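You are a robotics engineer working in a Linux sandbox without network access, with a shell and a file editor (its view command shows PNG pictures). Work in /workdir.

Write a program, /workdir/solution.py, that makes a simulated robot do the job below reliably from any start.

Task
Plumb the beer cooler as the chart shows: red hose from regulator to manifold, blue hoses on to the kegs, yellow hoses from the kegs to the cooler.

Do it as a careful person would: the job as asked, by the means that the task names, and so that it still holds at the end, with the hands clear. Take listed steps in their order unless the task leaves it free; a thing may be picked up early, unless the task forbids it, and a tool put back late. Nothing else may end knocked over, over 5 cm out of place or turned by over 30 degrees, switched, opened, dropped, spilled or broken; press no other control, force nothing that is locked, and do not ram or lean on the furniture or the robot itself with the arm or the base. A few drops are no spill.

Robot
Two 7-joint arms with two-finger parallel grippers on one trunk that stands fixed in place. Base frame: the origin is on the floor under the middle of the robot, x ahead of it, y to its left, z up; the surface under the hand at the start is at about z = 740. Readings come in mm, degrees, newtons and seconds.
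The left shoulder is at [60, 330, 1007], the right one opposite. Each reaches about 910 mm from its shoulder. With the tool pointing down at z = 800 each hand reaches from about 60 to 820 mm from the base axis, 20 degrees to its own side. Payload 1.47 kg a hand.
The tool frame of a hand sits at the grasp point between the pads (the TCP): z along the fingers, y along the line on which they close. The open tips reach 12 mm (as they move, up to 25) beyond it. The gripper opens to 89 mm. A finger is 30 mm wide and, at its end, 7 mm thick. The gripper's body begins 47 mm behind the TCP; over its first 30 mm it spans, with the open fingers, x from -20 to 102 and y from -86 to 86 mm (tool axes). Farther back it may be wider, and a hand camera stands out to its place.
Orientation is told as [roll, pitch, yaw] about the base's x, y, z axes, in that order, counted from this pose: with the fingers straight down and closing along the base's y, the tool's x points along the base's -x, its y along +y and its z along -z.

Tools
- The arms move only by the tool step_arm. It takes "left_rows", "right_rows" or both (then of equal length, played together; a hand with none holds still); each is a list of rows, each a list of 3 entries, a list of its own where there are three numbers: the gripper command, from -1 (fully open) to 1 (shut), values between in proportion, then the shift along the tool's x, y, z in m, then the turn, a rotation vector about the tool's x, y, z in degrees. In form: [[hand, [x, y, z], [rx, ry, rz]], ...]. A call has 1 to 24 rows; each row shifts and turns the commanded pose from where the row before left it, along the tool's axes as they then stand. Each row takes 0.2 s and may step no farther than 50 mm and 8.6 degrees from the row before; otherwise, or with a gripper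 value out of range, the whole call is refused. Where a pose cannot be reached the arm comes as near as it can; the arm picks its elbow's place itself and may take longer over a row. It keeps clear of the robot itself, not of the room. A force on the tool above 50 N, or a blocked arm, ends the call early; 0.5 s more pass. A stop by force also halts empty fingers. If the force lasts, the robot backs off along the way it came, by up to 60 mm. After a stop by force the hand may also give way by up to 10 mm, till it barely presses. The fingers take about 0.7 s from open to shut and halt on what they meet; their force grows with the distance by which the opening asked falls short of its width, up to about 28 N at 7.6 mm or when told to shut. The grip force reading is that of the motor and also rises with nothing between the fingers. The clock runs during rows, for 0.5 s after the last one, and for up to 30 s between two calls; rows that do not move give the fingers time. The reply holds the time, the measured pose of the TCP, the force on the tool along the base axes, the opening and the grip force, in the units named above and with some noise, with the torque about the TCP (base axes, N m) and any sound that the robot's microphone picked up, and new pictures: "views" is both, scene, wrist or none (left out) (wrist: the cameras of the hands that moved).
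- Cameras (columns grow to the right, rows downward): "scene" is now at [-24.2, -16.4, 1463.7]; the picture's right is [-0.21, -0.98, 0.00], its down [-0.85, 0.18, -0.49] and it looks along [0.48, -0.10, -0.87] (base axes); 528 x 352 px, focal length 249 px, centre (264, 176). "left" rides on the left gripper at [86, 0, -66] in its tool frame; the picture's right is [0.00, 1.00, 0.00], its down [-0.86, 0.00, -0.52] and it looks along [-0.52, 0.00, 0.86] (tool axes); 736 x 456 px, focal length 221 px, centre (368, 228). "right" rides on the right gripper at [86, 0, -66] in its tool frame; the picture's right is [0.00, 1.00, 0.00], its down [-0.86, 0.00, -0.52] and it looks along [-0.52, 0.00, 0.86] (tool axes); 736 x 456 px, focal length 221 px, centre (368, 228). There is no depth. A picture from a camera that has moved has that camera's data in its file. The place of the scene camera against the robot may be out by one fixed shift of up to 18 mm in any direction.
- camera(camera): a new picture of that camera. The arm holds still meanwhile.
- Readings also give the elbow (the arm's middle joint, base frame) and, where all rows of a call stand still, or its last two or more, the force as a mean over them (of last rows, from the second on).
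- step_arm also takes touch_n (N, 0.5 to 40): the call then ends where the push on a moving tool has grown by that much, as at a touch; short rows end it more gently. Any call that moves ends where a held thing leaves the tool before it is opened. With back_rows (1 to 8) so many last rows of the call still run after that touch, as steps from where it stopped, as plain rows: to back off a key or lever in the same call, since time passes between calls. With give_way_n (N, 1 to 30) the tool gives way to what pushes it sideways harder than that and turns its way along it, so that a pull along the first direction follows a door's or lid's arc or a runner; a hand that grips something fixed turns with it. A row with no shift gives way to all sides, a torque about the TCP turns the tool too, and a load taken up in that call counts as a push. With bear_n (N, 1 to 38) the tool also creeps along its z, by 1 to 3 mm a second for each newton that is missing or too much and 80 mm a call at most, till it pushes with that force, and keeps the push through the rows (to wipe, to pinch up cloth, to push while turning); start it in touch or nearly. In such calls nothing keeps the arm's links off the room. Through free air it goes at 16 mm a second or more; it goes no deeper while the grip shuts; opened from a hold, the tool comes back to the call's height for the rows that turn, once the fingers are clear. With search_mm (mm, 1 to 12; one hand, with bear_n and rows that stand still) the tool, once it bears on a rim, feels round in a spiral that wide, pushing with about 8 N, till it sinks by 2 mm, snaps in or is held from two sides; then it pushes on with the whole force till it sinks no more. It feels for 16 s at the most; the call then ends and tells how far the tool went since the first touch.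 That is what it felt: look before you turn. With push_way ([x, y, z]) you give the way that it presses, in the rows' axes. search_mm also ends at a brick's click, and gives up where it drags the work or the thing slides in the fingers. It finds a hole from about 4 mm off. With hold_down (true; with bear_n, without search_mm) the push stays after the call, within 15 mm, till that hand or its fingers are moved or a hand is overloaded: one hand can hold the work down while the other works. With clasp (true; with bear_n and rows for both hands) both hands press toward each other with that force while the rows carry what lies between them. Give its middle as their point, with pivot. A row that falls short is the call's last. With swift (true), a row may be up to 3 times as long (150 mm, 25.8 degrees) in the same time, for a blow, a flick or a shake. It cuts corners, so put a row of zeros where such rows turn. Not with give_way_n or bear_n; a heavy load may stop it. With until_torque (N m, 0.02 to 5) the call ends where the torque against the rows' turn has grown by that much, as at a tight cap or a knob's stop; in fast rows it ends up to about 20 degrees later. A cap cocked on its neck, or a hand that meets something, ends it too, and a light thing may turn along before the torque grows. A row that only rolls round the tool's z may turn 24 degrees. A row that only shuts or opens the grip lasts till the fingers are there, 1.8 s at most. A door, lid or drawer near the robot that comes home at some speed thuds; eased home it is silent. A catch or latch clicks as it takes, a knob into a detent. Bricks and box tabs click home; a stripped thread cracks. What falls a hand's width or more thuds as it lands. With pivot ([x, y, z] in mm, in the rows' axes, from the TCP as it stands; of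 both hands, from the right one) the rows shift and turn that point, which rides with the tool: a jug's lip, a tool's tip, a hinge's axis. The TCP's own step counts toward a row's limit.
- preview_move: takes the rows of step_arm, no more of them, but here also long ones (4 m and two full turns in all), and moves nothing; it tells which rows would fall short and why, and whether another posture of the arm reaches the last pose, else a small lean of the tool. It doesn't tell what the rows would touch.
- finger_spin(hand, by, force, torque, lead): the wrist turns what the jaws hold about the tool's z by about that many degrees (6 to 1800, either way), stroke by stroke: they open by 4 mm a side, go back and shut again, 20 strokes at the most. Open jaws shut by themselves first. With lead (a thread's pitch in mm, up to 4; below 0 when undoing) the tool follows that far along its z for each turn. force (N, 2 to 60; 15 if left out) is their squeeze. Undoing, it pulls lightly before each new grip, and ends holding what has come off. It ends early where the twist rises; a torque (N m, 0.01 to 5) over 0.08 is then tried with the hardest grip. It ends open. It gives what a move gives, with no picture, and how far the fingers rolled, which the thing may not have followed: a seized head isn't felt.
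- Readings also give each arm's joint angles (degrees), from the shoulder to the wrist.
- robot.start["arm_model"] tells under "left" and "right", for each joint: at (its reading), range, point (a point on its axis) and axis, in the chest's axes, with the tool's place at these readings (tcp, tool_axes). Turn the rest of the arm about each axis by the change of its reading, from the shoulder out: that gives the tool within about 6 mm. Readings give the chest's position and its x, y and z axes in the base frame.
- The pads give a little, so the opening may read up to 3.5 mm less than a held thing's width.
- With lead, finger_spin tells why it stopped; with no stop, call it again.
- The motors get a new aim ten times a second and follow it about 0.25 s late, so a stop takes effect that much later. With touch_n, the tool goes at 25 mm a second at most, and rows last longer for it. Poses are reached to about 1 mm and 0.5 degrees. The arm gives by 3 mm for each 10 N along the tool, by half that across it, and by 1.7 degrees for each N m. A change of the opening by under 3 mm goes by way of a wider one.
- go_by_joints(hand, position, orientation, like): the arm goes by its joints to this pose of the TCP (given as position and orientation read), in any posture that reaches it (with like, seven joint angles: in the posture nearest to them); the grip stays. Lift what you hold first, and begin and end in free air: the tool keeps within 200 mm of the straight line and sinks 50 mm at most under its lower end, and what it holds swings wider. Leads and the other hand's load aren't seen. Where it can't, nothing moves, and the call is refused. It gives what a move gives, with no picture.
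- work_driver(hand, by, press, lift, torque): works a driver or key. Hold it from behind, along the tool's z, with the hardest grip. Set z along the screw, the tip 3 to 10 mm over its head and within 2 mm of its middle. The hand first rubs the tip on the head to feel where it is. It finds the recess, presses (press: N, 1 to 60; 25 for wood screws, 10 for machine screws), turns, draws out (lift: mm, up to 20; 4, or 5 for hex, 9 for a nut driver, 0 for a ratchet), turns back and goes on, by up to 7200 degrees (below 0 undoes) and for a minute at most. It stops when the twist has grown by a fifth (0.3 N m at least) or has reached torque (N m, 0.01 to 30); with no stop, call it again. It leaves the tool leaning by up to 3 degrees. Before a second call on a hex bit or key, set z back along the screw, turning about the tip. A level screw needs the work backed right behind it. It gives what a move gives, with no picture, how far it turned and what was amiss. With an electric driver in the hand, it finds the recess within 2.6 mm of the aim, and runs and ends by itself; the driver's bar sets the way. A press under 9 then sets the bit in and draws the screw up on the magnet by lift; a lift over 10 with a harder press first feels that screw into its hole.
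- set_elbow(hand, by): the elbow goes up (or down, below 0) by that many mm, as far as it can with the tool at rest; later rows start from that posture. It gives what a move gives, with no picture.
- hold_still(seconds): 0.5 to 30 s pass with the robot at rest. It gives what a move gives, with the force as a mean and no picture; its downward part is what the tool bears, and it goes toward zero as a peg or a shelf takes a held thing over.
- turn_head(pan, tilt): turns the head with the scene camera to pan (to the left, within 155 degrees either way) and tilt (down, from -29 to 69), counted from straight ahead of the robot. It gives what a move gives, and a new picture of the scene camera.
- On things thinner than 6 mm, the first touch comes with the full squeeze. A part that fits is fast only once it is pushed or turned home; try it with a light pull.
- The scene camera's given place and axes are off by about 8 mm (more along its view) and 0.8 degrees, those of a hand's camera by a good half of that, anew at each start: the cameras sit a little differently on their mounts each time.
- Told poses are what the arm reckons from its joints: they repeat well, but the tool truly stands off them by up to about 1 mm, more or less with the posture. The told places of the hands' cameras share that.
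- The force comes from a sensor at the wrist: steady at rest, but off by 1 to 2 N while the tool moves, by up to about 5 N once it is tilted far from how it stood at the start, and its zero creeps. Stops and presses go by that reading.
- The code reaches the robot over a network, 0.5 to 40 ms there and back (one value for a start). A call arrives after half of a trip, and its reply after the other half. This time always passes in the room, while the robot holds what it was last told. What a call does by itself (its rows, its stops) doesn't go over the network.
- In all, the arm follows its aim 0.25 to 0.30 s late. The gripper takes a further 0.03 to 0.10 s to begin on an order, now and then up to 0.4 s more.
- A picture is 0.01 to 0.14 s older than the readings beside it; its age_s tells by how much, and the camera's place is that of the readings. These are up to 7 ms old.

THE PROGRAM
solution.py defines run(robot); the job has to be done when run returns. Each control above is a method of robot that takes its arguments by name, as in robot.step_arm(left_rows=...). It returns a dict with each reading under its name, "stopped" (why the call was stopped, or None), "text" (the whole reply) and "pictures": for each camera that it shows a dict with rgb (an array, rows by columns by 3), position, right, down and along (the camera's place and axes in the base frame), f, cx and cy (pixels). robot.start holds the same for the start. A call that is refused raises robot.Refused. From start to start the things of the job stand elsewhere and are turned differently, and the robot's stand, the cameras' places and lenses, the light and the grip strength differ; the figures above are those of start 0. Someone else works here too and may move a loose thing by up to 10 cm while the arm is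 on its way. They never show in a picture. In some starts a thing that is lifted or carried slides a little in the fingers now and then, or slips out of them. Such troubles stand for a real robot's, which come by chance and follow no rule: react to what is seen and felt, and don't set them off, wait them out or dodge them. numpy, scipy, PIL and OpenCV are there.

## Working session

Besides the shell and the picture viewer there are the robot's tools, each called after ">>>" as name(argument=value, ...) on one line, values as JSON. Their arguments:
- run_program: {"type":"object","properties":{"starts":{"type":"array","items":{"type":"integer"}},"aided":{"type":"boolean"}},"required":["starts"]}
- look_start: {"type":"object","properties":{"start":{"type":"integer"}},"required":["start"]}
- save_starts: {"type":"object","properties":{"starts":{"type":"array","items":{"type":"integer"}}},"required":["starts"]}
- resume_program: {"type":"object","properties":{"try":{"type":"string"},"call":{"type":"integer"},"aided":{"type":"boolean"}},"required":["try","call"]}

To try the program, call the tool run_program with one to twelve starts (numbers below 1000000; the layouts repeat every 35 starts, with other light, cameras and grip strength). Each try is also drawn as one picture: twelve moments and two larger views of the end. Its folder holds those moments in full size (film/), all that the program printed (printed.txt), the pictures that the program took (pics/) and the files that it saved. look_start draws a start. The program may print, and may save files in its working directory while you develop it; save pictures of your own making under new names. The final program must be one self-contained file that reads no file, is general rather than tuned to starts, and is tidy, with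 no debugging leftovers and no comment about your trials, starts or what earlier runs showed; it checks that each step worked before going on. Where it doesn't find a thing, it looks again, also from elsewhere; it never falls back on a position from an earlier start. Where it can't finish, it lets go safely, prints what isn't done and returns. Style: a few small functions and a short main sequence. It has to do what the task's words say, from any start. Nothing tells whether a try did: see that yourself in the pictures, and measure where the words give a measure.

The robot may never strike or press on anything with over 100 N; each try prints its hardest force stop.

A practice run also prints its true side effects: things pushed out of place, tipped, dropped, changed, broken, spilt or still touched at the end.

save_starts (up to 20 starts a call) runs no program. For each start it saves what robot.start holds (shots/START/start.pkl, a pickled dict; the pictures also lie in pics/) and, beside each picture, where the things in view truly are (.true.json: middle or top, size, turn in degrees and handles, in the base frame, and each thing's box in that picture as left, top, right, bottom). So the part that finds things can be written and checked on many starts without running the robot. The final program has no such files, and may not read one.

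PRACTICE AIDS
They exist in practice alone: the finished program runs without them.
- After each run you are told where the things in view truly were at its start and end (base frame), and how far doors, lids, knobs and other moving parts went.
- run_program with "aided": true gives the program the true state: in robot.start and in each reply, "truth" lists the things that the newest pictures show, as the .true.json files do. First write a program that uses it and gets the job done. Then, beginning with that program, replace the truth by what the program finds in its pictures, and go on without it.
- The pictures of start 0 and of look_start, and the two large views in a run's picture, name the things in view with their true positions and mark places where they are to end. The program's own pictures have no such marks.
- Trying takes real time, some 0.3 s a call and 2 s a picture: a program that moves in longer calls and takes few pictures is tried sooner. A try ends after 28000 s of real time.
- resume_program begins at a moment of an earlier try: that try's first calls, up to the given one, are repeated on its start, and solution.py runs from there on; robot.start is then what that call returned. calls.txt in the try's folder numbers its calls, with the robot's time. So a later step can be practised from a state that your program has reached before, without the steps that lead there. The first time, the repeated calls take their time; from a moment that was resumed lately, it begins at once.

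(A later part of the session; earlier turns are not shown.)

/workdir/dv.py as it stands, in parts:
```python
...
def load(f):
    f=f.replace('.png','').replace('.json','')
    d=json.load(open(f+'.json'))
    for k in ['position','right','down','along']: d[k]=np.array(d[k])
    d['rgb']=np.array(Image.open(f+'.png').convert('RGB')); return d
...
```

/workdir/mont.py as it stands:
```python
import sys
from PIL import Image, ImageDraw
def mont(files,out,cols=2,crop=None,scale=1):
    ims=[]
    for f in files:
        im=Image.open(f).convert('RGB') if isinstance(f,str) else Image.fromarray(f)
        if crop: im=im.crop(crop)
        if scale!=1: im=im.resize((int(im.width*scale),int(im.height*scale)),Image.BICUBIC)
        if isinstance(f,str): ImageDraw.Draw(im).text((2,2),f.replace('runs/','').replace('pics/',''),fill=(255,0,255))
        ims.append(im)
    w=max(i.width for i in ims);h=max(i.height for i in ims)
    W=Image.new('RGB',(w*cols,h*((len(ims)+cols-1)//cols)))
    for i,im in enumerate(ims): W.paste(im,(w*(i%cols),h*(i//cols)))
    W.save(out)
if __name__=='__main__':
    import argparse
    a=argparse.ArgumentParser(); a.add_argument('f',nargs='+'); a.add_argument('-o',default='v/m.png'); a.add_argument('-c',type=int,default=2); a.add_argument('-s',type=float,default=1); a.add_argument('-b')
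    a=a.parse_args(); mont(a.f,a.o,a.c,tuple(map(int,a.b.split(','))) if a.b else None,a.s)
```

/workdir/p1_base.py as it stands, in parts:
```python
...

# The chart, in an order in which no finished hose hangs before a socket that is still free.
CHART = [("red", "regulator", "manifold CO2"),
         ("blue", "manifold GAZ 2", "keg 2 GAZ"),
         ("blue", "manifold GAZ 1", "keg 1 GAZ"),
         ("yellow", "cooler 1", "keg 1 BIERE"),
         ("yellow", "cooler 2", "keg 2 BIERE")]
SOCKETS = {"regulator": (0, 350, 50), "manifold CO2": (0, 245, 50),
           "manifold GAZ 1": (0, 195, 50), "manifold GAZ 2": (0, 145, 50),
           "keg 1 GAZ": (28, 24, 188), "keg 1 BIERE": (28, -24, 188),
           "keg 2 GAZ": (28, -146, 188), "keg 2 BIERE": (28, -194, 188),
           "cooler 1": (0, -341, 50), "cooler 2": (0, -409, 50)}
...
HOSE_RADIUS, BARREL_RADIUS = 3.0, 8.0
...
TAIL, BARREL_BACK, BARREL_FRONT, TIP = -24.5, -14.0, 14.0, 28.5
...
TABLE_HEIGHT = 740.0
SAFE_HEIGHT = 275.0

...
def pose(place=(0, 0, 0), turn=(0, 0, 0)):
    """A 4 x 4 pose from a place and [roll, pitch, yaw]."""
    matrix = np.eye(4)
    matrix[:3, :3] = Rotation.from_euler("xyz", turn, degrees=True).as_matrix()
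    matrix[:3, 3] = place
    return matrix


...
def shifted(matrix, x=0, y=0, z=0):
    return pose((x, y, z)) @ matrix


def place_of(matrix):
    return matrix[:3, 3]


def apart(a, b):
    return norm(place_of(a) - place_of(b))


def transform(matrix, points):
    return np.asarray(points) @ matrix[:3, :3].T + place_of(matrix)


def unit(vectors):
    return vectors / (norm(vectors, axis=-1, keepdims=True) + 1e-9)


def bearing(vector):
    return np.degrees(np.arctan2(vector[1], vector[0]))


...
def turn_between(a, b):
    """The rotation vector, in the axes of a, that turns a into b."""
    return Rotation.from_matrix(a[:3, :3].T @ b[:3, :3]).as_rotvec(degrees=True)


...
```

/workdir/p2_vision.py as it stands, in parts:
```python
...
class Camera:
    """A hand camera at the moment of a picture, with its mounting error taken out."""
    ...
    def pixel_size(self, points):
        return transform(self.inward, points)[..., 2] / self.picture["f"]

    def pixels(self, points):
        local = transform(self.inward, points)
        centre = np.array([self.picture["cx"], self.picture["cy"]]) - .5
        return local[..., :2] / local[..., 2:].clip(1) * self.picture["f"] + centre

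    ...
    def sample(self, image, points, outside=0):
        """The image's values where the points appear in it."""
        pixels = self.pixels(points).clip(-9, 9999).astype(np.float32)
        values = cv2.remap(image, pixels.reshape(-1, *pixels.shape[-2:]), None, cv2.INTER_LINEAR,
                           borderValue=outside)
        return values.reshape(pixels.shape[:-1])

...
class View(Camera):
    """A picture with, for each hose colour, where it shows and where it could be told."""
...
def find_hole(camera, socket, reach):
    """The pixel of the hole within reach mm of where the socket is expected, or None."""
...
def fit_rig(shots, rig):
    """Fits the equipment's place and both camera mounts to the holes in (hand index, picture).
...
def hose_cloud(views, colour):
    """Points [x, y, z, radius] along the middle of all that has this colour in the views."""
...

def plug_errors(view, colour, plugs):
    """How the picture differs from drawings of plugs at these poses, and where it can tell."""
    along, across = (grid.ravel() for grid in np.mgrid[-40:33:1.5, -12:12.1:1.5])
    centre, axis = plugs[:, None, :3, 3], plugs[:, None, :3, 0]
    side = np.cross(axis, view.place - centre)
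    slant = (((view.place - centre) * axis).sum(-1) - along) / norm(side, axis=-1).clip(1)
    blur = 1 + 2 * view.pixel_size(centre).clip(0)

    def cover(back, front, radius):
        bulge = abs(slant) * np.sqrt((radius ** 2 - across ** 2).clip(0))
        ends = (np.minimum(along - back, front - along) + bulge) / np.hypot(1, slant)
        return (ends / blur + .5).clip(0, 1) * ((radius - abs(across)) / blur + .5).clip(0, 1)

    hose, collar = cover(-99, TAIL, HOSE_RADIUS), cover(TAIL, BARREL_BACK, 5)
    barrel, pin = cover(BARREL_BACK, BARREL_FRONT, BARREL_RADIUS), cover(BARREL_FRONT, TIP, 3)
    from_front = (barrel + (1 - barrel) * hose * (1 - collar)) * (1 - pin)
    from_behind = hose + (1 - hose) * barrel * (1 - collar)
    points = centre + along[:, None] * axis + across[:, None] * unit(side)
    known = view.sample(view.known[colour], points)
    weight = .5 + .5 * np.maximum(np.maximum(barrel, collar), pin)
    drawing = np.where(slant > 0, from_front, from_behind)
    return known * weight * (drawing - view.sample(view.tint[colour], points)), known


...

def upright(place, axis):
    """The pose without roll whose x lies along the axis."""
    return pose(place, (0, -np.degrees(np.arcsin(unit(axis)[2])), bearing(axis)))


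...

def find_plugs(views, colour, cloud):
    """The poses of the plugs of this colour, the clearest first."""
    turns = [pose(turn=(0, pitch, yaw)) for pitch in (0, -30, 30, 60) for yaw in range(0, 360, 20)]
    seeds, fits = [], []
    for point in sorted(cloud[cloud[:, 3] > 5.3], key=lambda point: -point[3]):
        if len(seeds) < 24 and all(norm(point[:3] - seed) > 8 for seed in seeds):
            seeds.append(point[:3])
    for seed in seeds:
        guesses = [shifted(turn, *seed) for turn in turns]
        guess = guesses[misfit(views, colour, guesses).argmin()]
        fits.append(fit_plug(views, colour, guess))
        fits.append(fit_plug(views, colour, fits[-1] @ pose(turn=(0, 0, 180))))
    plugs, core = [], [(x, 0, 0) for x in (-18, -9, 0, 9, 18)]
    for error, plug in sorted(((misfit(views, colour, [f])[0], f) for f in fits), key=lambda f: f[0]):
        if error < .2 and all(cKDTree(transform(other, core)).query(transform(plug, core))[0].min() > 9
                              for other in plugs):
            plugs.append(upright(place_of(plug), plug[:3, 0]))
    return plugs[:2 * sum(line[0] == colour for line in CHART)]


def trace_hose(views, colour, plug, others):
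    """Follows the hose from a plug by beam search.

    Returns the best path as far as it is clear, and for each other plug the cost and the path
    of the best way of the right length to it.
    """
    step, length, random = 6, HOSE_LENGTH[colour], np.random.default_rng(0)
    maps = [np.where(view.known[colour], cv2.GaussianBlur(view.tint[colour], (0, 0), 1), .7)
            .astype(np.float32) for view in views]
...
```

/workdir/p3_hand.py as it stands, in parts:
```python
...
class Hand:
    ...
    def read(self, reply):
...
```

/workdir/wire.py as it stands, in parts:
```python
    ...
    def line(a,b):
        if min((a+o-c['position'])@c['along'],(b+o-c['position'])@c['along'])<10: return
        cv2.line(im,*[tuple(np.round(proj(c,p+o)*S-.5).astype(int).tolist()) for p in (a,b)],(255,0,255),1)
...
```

```bash
cd /workdir && cat > off.py <<'E'
import sys,time,pickle,json,glob,os
from PIL import Image
from mont import mont
exec(open('/workdir/p1_base.py').read()+open('/workdir/p2_vision.py').read())
np.set_printoptions(precision=2,suppress=True,linewidth=170)
def pics(run):
    out=pickle.load(open(f'runs/{run}/views.pkl','rb'))
    files=sorted(glob.glob(f'runs/{run}/pics/*.json')); files=[f for f in files if 'true' not in f]
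    pos={f:json.load(open(f))['position'] for f in files}; files.sort(key=lambda f:int(os.path.basename(f).split('_')[0]))
    res={}; i=3
    for p in out:
        for j in range(i,len(files)):
            if norm(np.array(pos[files[j]])-p['position'])<.11: res[p['n']]=dict(p,file=files[j][:-4]+'png'); i=j+1; break
    return res
def view(p,frame=None,mount=None):
    p=dict(p,rgb=np.array(Image.open(p['file']).convert('RGB')))
    return View(p,p['frame'] if frame is None else frame,p['mount'] if mount is None else mount,p['gap'])
if __name__=='__main__':
    P=pics(sys.argv[1]); mont([P[int(n)]['file'] for n in sys.argv[2:]],'v/m.png')
E
python3 off.py 008_start0 44 46 48 50 54 166; ls runs/008_start0/pics/*.png | wc -l; grep -c views runs/008_start0/log.txt; sed -n 1,14p runs/008_start0/calls.txt
```

```text
122
119
1 6.0 s step_arm
2 6.9 s step_arm
3 8.8 s go_by_joints
4 14.7 s step_arm
5 15.7 s step_arm
6 17.2 s go_by_joints
7 22.5 s step_arm
8 23.5 s step_arm
9 24.2 s step_arm
10 26.3 s step_arm
11 27.1 s step_arm
12 28.3 s step_arm
13 29.0 s step_arm
14 30.8 s step_arm
```

View /workdir/v/m.png

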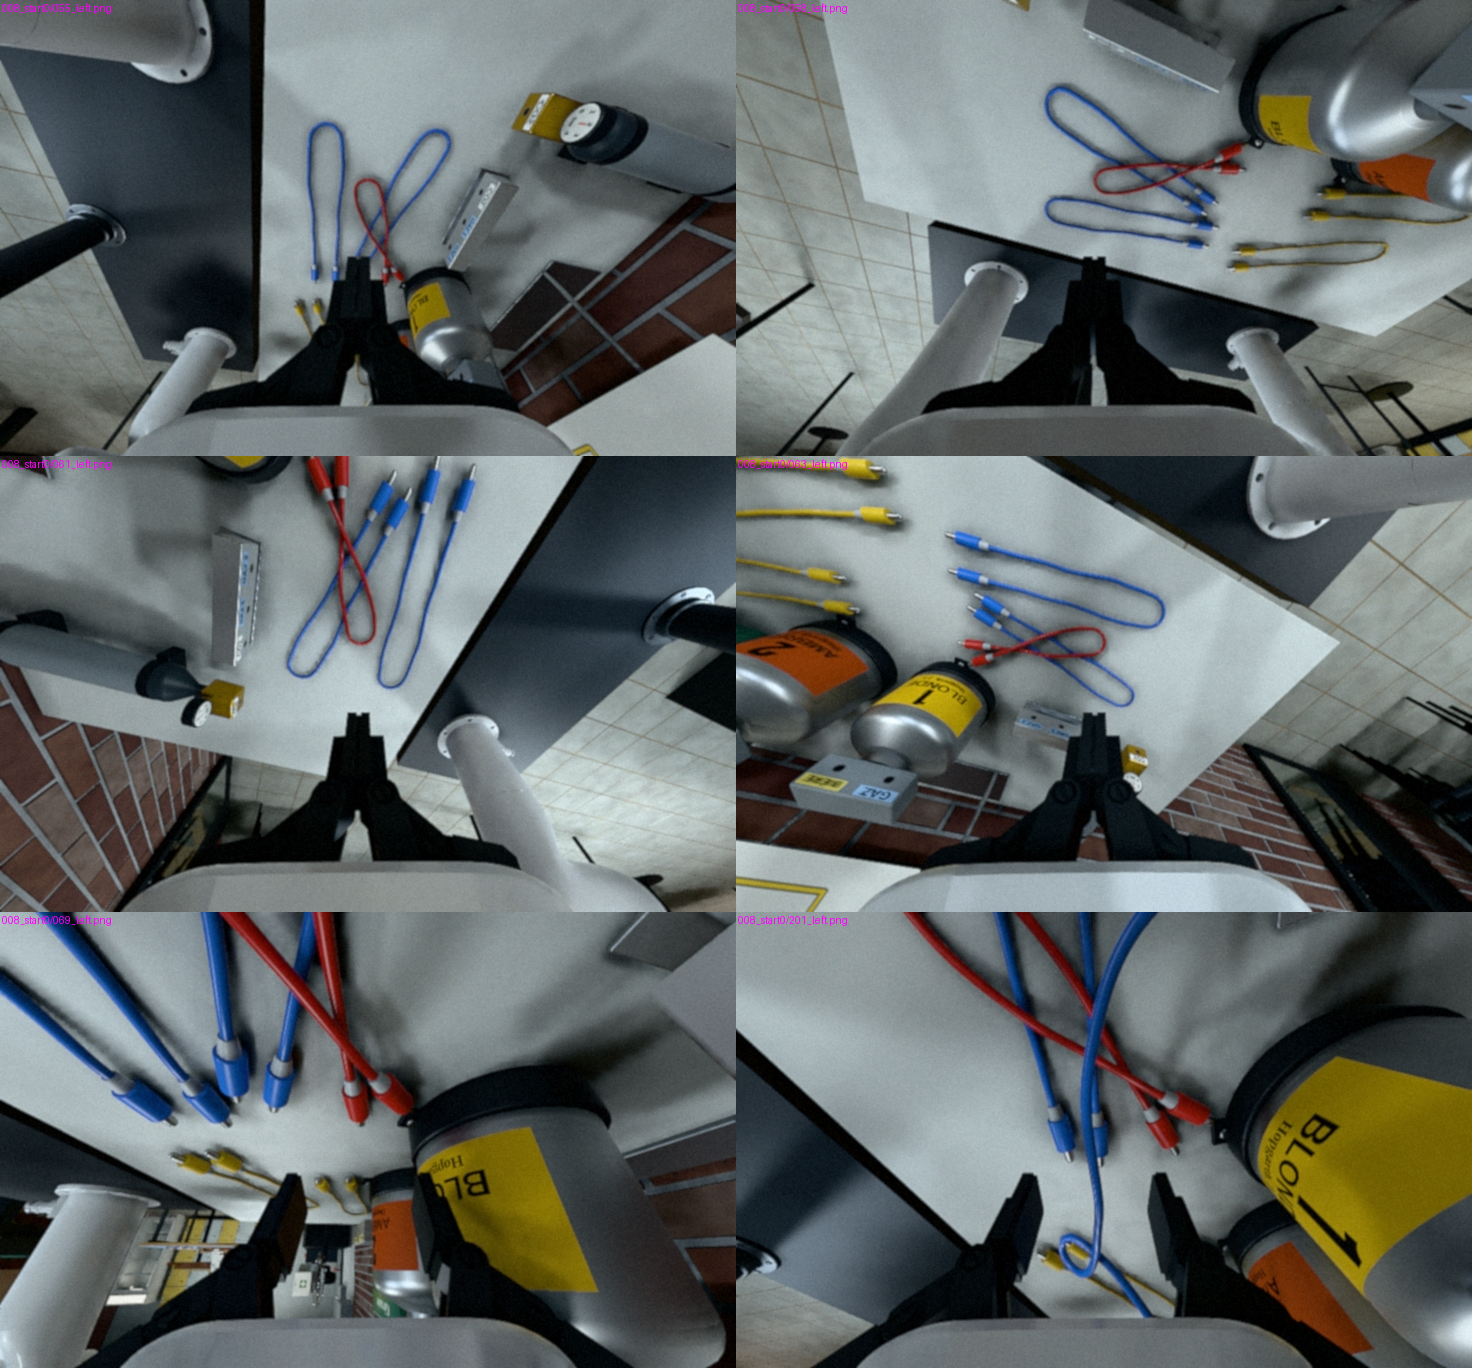

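```bash
cd /workdir && cat > t_cal.py <<'E'
from off import *
for run in sys.argv[1:]:
    (shots,rig),(frame,mounts)=pickle.load(open(f'runs/{run}/cal.pkl','rb'))
    P=pics(run)
    def show(frame,mounts,shots):
        print(place_of(inv(frame)),round(bearing(frame[0]),2),*[np.r_[place_of(m),turn_between(np.eye(4),m)] for m in mounts])
        S=np.array(list(SOCKETS.values()),float)
        for h,p in shots:
            c=Camera(p,frame,mounts[h]); print('  ',h,' '.join('    .     ' if (q:=find_hole(c,s,5)) is None else '%4.1f,%4.1f|'%tuple(q-c.pixels(s)) for s in S))
    extra=[(h,view(p).picture) for h,side in enumerate(('left','right')) for p in [p for p in P.values() if p['side']==side and p['gap']<3][:4]+[p for p in P.values() if p['side']==side and 13<p['gap']<19][:4]]
    show(frame,mounts,shots+extra)
    f2,m2=fit_rig(shots+extra,rig); show(f2,m2,[])
    for f,m in ((frame,mounts),(f2,m2)):
        for h,side in enumerate(('left','right')):
            vs=[view(p,f,m[h]) for p in P.values() if p['side']==side and p['gap']<3][:4]; col=['blue','yellow'][h]
            print(np.array([p[2,3] for p in find_plugs(vs,col,hose_cloud(vs,col))]))
E
python3 t_cal.py 008_start0 008_start12
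```

```text
[500.24  -0.89 739.96] -0.16 [ 4.82 -0.67 -4.19 -0.13  0.26  0.4 ] [  1.83   3.13 -10.1   -0.54  -0.     0.16]
   0 -0.1,-0.4| -0.0,-0.3| -0.0,-0.0| -0.1,-0.1|     .       0.1,-0.0| -0.1, 0.1|  0.0, 0.0| -0.0, 0.2| -0.3, 0.2|
   0 -0.4,-0.1| -0.2, 0.1| -0.2, 0.1| -0.1, 0.1|     .      -0.1, 0.1| -0.1, 0.1| -0.1,-0.0|  0.2, 0.1|     .     
   0  0.2, 0.2|  0.2, 0.3|  0.2, 0.2|  0.3, 0.3|     .          .       0.2, 0.1|  0.2, 0.1|  0.4, 0.1|  0.5,-0.1|
   0 -0.0,-0.4| -0.1,-0.1| -0.1,-0.1| -0.2,-0.1|     .          .          .          .          .          .     
   0  0.3,-0.0|  0.3,-0.0|  0.4, 0.1|  0.6, 0.0|     .          .          .          .          .          .     
   0     .      -0.1, 0.0| -0.2,-0.1| -0.1,-0.1|     .          .          .          .          .          .     
   0     .      -0.1,-0.4| -0.3,-0.3| -0.2,-0.2|     .          .          .          .          .          .     
   1 -0.4,-0.3|  0.0,-0.0|  0.0,-0.0| -0.0,-0.0|  0.1,-0.0|     .          .          .      -0.2, 0.1| -0.2, 0.1|
   1  0.1,-0.0|  0.3, 0.1|  0.2, 0.1|  0.3, 0.1|  0.3, 0.2|     .          .       0.0,-0.0|  0.1,-0.0|  0.1,-0.1|
   1  0.1,-0.1|  0.1,-0.1|  0.0,-0.2|  0.2,-0.1|     .          .      -0.2, 0.0| -0.1,-0.1|  0.1,-0.1|     .     
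   1     .          .          .          .          .          .          .          .      -0.2, 0.1| -0.2, 0.2|
   1     .          .          .          .          .          .       0.1, 0.0|     .          .       0.1, 0.0|
   1     .          .          .          .          .          .       0.2,-0.1|     .          .          .     
   1     .          .          .          .          .          .          .      -0.7, 0.0| -0.2, 0.1|     .     
   0 -0.2,-1.3| -0.3,-1.2| -0.5,-1.1| -0.5,-1.3|     .          .          .          .          .          .     
   0     .          .          .          .          .          .          .          .          .          .     
   0     .      -0.0,-0.1|  0.0,-0.3| -0.1,-0.1|     .          .          .          .          .          .     
   0 -0.1,-0.5|     .       0.1,-0.2|  0.1,-0.1|  0.2,-0.3|  0.0,-0.2|     .          .          .          .     
   0     .          .          .          .          .          .          .          .          .          .     
   1     .          .          .          .          .          .          .       0.5, 0.1|  0.6, 0.3|  0.8, 0.4|
   1     .          .          .          .          .          .          .       1.6, 2.3|     .          .     
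   1     .          .          .          .          .          .          .      -1.0, 0.3| -0.2, 0.3|     .     
   1     .          .      -0.7,-0.2|     .      -0.2,-0.3| -0.2,-0.3|     .      -0.0, 0.1|     .      -0.1, 0.1|
   1     .          .          .          .          .          .          .          .          .          .     
   1     .          .          .          .          .          .          .          .          .       0.7,-0.2|
   1     .          .          .          .          .          .          .          .          .          .     
   1     .          .          .          .          .          .          .          .          .          .     
[499.98  -0.9  740.18] -0.19 [ 5.05 -0.68 -4.39 -0.17  0.23  0.45] [  1.6    3.32 -10.51  -0.48   0.01   0.19]
[5.62 5.69 4.73 3.51]
[9.47 8.68 8.88 8.59]
[5.95 6.05 5.12 4.04]
[8.5  7.79 7.83 7.6 ]
[499.26  99.96 739.96] 0.06 [ 0.59  6.51 -2.4  -0.28 -0.65 -0.31] [ 0.1  -2.56 12.8   0.11 -0.04  0.08]
   0 -0.0, 0.1|  0.1, 0.1|  0.1,-0.0| -0.0,-0.0|     .          .       0.1,-0.1|  0.1,-0.2|  0.1,-0.2|  0.1,-0.2|
   0  0.0,-0.1|  0.1, 0.0|  0.1,-0.1|  0.0,-0.1|     .       0.0,-0.0| -0.1, 0.1| -0.1,-0.0| -0.0,-0.0|     .     
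   0 -0.1,-0.1| -0.0,-0.0| -0.0, 0.0|  0.1, 0.0|     .          .      -0.1, 0.1| -0.2, 0.1| -0.1,-0.0| -0.1, 0.1|
   0 -0.2,-0.1|     .      -0.2,-0.2| -0.1,-0.3|     .          .          .          .          .          .     
   0     .       0.1, 0.2|  0.0, 0.2|  0.1, 0.2|     .          .          .          .          .          .     
   0     .      -0.2,-0.0| -0.2,-0.0| -0.1,-0.1|     .          .          .          .          .          .     
   0 -0.0, 0.1|  0.1, 0.1|  0.2, 0.2|  0.2, 0.3|     .          .          .          .          .          .     
   1 -0.2,-0.3|  0.0,-0.2|  0.0,-0.2|  0.1,-0.2| -0.0,-0.1| -0.1,-0.1|     .          .      -0.1,-0.3| -0.0,-0.4|
   1     .      -0.3, 0.1| -0.2, 0.0| -0.2, 0.1| -0.3,-0.2| -0.2,-0.1|  0.1,-0.2|  0.3,-0.2|  0.2, 0.1|  0.3, 0.0|
   1 -0.3,-0.2| -0.1,-0.1| -0.1,-0.1| -0.1,-0.1|     .          .      -0.0,-0.1|  0.0,-0.0|  0.0,-0.1|     .     
   1     .          .          .          .          .          .          .          .      -0.1, 0.1| -0.2, 0.2|
   1     .          .          .          .          .          .       0.1, 0.3|     .      -0.1, 0.1| -0.0, 0.0|
   1     .          .          .          .          .          .       0.1, 0.1|  0.3, 0.4|     .          .     
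   1     .          .          .          .          .          .          .          .       0.2, 0.6|  0.2, 0.6|
   0  0.0, 0.1|  0.0, 0.2| -0.0, 0.2|  0.0, 0.2|     .          .          .          .          .          .     
   0     .      -0.5,-0.0| -0.1, 0.3| -0.4, 0.1|  0.5,-0.0|  0.7, 0.2|     .          .          .          .     
   0     .      -0.1, 0.4| -0.0, 0.4| -0.1, 0.7|     .          .          .          .          .          .     
   0     .       0.1, 0.2|  0.2, 0.1|  0.2, 0.1|  0.8, 0.1|  1.1, 0.0|     .          .          .          .     
   0     .          .          .          .          .          .          .          .          .          .     
   0     .          .          .          .          .          .          .          .          .          .     
   0     .          .          .          .       0.1, 0.1|  0.1, 0.1|     .          .          .          .     
   0     .       0.1, 0.5|  0.1, 0.6|     .          .          .          .          .          .          .     
   1     .          .          .          .          .      -0.1, 0.1|     .      -0.1, 0.4|  0.1, 0.2|  0.2, 0.4|
   1     .          .          .          .          .          .          .          .      -0.3,-0.1|     .     
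   1     .          .          .          .          .          .          .       0.8,-0.2| -0.0,-0.1| -0.0, 0.1|
   1     .       0.5,-0.2|  0.4,-0.2|     .          .       0.2, 0.0|     .          .      -0.0,-0.4| -0.1,-0.4|
   1     .          .          .          .          .          .          .          .          .      -0.4, 0.2|
   1     .       0.6,-0.0|  0.3,-0.1|     .          .       0.2, 0.0|     .          .          .       0.1,-0.2|
   1     .          .          .          .          .          .          .       0.5,-0.1|     .      -0.1, 0.1|
   1     .          .          .          .          .          .          .          .          .          .     
[499.25 100.03 739.83] 0.05 [ 0.95  6.68 -2.36 -0.21 -0.71 -0.3 ] [ 0.32 -2.75 12.95  0.09 -0.08  0.09]
[9.13 9.37 9.46 9.61]
[7.55 7.01 6.77]
[8.47 8.68 8.72 8.95]
[7.65 7.19 6.86]
```

```bash
cd /workdir && python3 - <<'E'
s=open('p2_vision.py').read()
a=s.index('def plug_errors'); b=s.index('def upright')
s=s[:a]+'''def draw_plugs(view, plugs, rays):
    """For each plug pose, the colour that it would show along the rays, and its surroundings."""
    centre, axis = plugs[:, None, :3, 3] - view.place, plugs[:, None, :3, 0]
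    cosine = (axis * rays).sum(-1).clip(-.99, .99)
    sine = np.sqrt(1 - cosine ** 2)
    across = abs((np.cross(centre, axis) * rays).sum(-1)) / sine
    along = (cosine * (centre * rays).sum(-1) - (centre * axis).sum(-1)) / sine ** 2
    blur = 1 + 2 * view.pixel_size(centre + view.place).clip(0)

    def cover(back, front, radius):
        ends = (np.minimum(along - back, front - along) * sine
                + np.sqrt((radius ** 2 - across ** 2).clip(0)) * abs(cosine))
        return (ends / blur + .5).clip(0, 1) * ((radius - across) / blur + .5).clip(0, 1)

    hose, collar = cover(TAIL - 25, TAIL, HOSE_RADIUS), cover(TAIL, BARREL_BACK, 5)
    barrel, pin = cover(BARREL_BACK, BARREL_FRONT, BARREL_RADIUS), cover(BARREL_FRONT, TIP, 3)
    from_front = (barrel + (1 - barrel) * hose * (1 - collar)) * (1 - pin)
    from_behind = hose + (1 - hose) * barrel * (1 - collar)
    return (np.where(cosine < 0, from_front, from_behind),
            np.maximum(cover(TAIL - 14, TIP, 7), cover(BARREL_BACK - 5, BARREL_FRONT + 5, 12)))


def plug_rays(view, plugs):
    """For each plug pose, rays from the camera that cover it evenly."""
    along, across = np.mgrid[-42:31:1.5, -12:12.1:1.5].reshape(2, -1, 1)
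    centre, axis = plugs[:, None, :3, 3] - view.place, plugs[:, None, :3, 0]
    return unit(centre + along * axis + across * unit(np.cross(centre, axis)))


def compare(view, colour, plugs, rays, others=()):
    """The colour drawn less the colour seen along the rays, and how much each ray counts."""
    drawing, weight = draw_plugs(view, plugs, rays)
    for other in others:
        drawing = 1 - (1 - drawing) * (1 - draw_plugs(view, other[None], rays)[0])
    points = view.place + 100 * rays
    return drawing - view.sample(view.tint[colour], points), weight * view.sample(view.known[colour], points)


def misfit(views, colour, plugs, others=()):
    """For each pose, near 0 if the views show a plug there and about 1 if they show nothing."""
    plugs = np.array(plugs)
    errors, weights = np.concatenate([compare(view, colour, plugs, plug_rays(view, plugs), others)
                                      for view in views], -1)
    return (2.5 * (weights * errors ** 2).sum(1) + 20) / (weights.sum(1) + 20)


def fit_plug(views, colour, guess, others=(), spread=(20, 20, 20, 10, 60)):
    """The plug pose that matches the views, near the guess by [x, y, z, pitch, yaw] of spread."""
    values, steps = np.zeros(5), np.diag([.3, .3, .3, 1, 1])
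    for _ in range(12):
        trials = np.vstack([values, values + steps])
        plugs = np.array([guess @ pose(v[:3], (0, *v[3:])) for v in trials])
        errors, weights = np.concatenate([compare(view, colour, plugs, plug_rays(view, plugs[:1]), others)
                                          for view in views], -1)
        sunk = (BARREL_RADIUS - plugs[:, 2, 3:] - plugs[:, 2, :1] * (BARREL_BACK, BARREL_FRONT)).clip(0)
        now, *nudged = np.hstack([errors * np.sqrt(weights[0]), trials / spread, sunk])
        change = np.linalg.lstsq((nudged - now).T / steps.diagonal(), -now, rcond=None)[0]
        values += change
        if norm(change / steps.diagonal()) < .15:
            break
    return guess @ pose(values[:3], (0, *values[3:]))


'''+s[b:]
a=s.index('def find_plugs'); b=s.index('def trace_hose')
s=s[:a]+'''def overlap(a, b):
    core = [(x, 0, 0) for x in range(-16, 17, 4)]
    return cKDTree(transform(a, core)).query(transform(b, core))[0].min() < 10


def find_plugs(views, colour, cloud):
    """The poses of the plugs of this colour, the clearest first."""
    turns = [pose(turn=(0, pitch, yaw)) for pitch in (0, -30, 30, 60) for yaw in range(0, 360, 24)]
    seeds, fits, plugs = [], [], []
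    for point in sorted(cloud[cloud[:, 3] > 5.3], key=lambda point: -point[3]):
        if len(seeds) < 24 and all(norm(point[:3] - seed) > 8 for seed in seeds):
            seeds.append(point[:3])
    for seed in seeds:
        guesses = [shifted(turn, *seed) for turn in turns]
        fits.append(fit_plug(views, colour, guesses[misfit(views, colour, guesses).argmin()]))
        fits.append(fit_plug(views, colour, fits[-1] @ pose(turn=(0, 0, 180))))
    while fits and len(plugs) < len(sockets_of(colour)):
        errors = [misfit(views, colour, [fit], beside(fit, plugs))[0] for fit in fits]
        if min(errors) > .4:
            break
        plugs.append(fits[np.argmin(errors)])
        fits = [fit for fit in fits if not overlap(fit, plugs[-1])]
    plugs = [fit_plug(views, colour, plug, beside(plug, plugs)) for plug in plugs]
    return [upright(place_of(plug), plug[:3, 0]) for plug in plugs]


def beside(plug, plugs):
    return [other for other in plugs if 5 < apart(plug, other) < 60]


def sockets_of(colour):
    return [socket for line in CHART[colour] for socket in line]


'''+s[b:]
open('p2_vision.py','w').write(s)
s=open('p1_base.py').read()
a=s.index('# The chart'); b=s.index('SOCKETS =')
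s=s[:a]+'''CHART = {"red": [("regulator", "manifold CO2")],
         "blue": [("manifold GAZ 1", "keg 1 GAZ"), ("manifold GAZ 2", "keg 2 GAZ")],
         "yellow": [("keg 1 BIERE", "cooler 1"), ("keg 2 BIERE", "cooler 2")]}
PARTNER = {a: b for lines in CHART.values() for line in lines for a, b in (line, line[::-1])}
'''+s[b:]
s=s.replace('SAFE_HEIGHT = 275.0','SAFE_HEIGHT = 255.0')
open('p1_base.py','w').write(s)
E
cat > t_fit.py <<'E'
from off import *
P=pics('008_start0')
for col,ns,close in (('red',(44,46,48,50),54),('blue',(107,109,111,113),117),('blue',(156,158,160,162),166),('yellow',(228,230,232,234),238),('yellow',(296,298,300,302),306)):
    vs=[view(P[n]) for n in ns]; t=time.time(); plugs=find_plugs(vs,col,hose_cloud(vs,col)); print(col,time.time()-t)
    T=transform(P[ns[0]]['frame'],[t['centre'] for n in ns for t in P[n]['truth'] if t['name']==col+' hose plug']); c=view(P[close])
    for p in plugs:
        e=transform(p,(2,0,0))-T; q=fit_plug([c],col,p,beside(p,plugs),(20,20,.2,1,60))
        print('  ',place_of(p),turn_between(pose(turn=(0,0,bearing(p[:,0]))),p)[1].round(1),bearing(p[:,0]).round(1),misfit(vs,col,[p],beside(p,plugs)),e[norm(e,axis=1).argmin()],'close',misfit([c],col,[q],beside(p,plugs)),place_of(inv(p)@q),turn_between(p,q))
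E
python3 t_fit.py; python3 off.py 008_start0 124 245 296 302 306 339
```

```text
red 0.34378838539123535
   [-46.79  32.87   7.83] 8.9 -42.3 [0.12] [ 1.   -0.22 -1.52] close [0.12] [ 0.47 -1.01  0.14] [-0.01 -0.85 -1.19]
   [-68.25  19.56   6.31] 5.0 -75.1 [0.19] [ 1.55  0.94 -1.9 ] close [0.15] [ 0.51 -1.81  0.14] [ 0.   -0.35  1.25]
blue 0.6864397525787354
   [-168.38   -2.27    6.35] 0.7 -81.8 [0.05] [ 1.13  0.32 -1.71] close [0.04] [ 0.12 -0.52  0.12] [ 0.   -0.06  0.95]
   [-142.2    32.91    6.99] -0.7 -100.8 [0.05] [ 1.75 -0.55 -1.02] close [0.07] [ 0.31 -0.52  0.09] [-0.    0.05  0.35]
   [-119.93   26.32    6.75] -0.7 -105.8 [0.05] [-0.17 -0.17 -1.27] close [0.06] [0.24 0.39 0.1 ] [ 0.   -0.16  1.15]
   [-209.66   -9.01    6.01] 0.1 -80.8 [0.06] [ 1.87 -0.29 -2.03] close [0.07] [-0.1  -0.72  0.16] [-0.    0.08  0.14]
blue 0.8644113540649414
   [-12.49 145.29  49.12] -3.1 2.1 [0.08] [ 2.14 -0.49 -0.81] close [1.] [0. 0. 0.] [0. 0. 0.]
   [-145.76   40.25    6.33] -1.0 -96.5 [0.08] [ 1.35 -0.23 -1.68] close [0.09] [-0.22 -0.76  0.13] [ 0.    0.29 -0.19]
   [-121.48   27.09    7.  ] -1.4 -107.0 [0.19] [-0.75 -0.38 -1.  ] close [0.58] [ 1.28 -1.17  0.11] [-0.    0.03  5.35]
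yellow 1.0464956760406494
   [ -87.04 -183.8     9.  ] 0.6 106.8 [0.05] [ 0.14 -1.53  0.94] close [0.05] [ 0.06  1.12 -0.02] [ 0.    0.   -0.98]
   [ -46.94 -172.14    9.87] 0.8 106.9 [0.05] [-0.75 -0.99  1.8 ] close [0.05] [-0.    1.6  -0.01] [ 0.    0.03 -2.16]
   [-191.75 -113.76    8.57] 1.0 113.0 [0.06] [ 0.41 -1.28  0.49] close [0.06] [ 0.01  0.43 -0.01] [ 0.    0.17 -0.39]
   [-230.38 -129.68    8.27] 1.7 113.0 [0.07] [ 0.74 -1.1   0.17] close [0.05] [-0.06  0.39 -0.01] [ 0.    0.1  -0.48]
yellow 1.346677303314209
   [ 13.05 -24.92 187.83] -0.2 3.7 [0.06] [-0.78 -0.72 -0.2 ] close [1.] [-0.  0.  0.] [0. 0. 0.]
   [ -14.06 -407.61   53.55] -5.5 1.0 [0.12] [-1.94  0.57  3.7 ] close [1.] [ 0.  0. -0.] [0. 0. 0.]
   [ -13.65 -339.97   53.05] -5.2 -0.7 [0.12] [-0.34  0.15  3.19] close [0.22] [-1.61  1.16 -0.01] [ 0.    0.32 -0.1 ]
   [ -40.64 -219.69   12.86] -21.3 49.9 [0.29] [ 1.21  0.96 -0.45] close [0.53] [-3.8   1.29  0.02] [-0.02  0.51  4.82]
```

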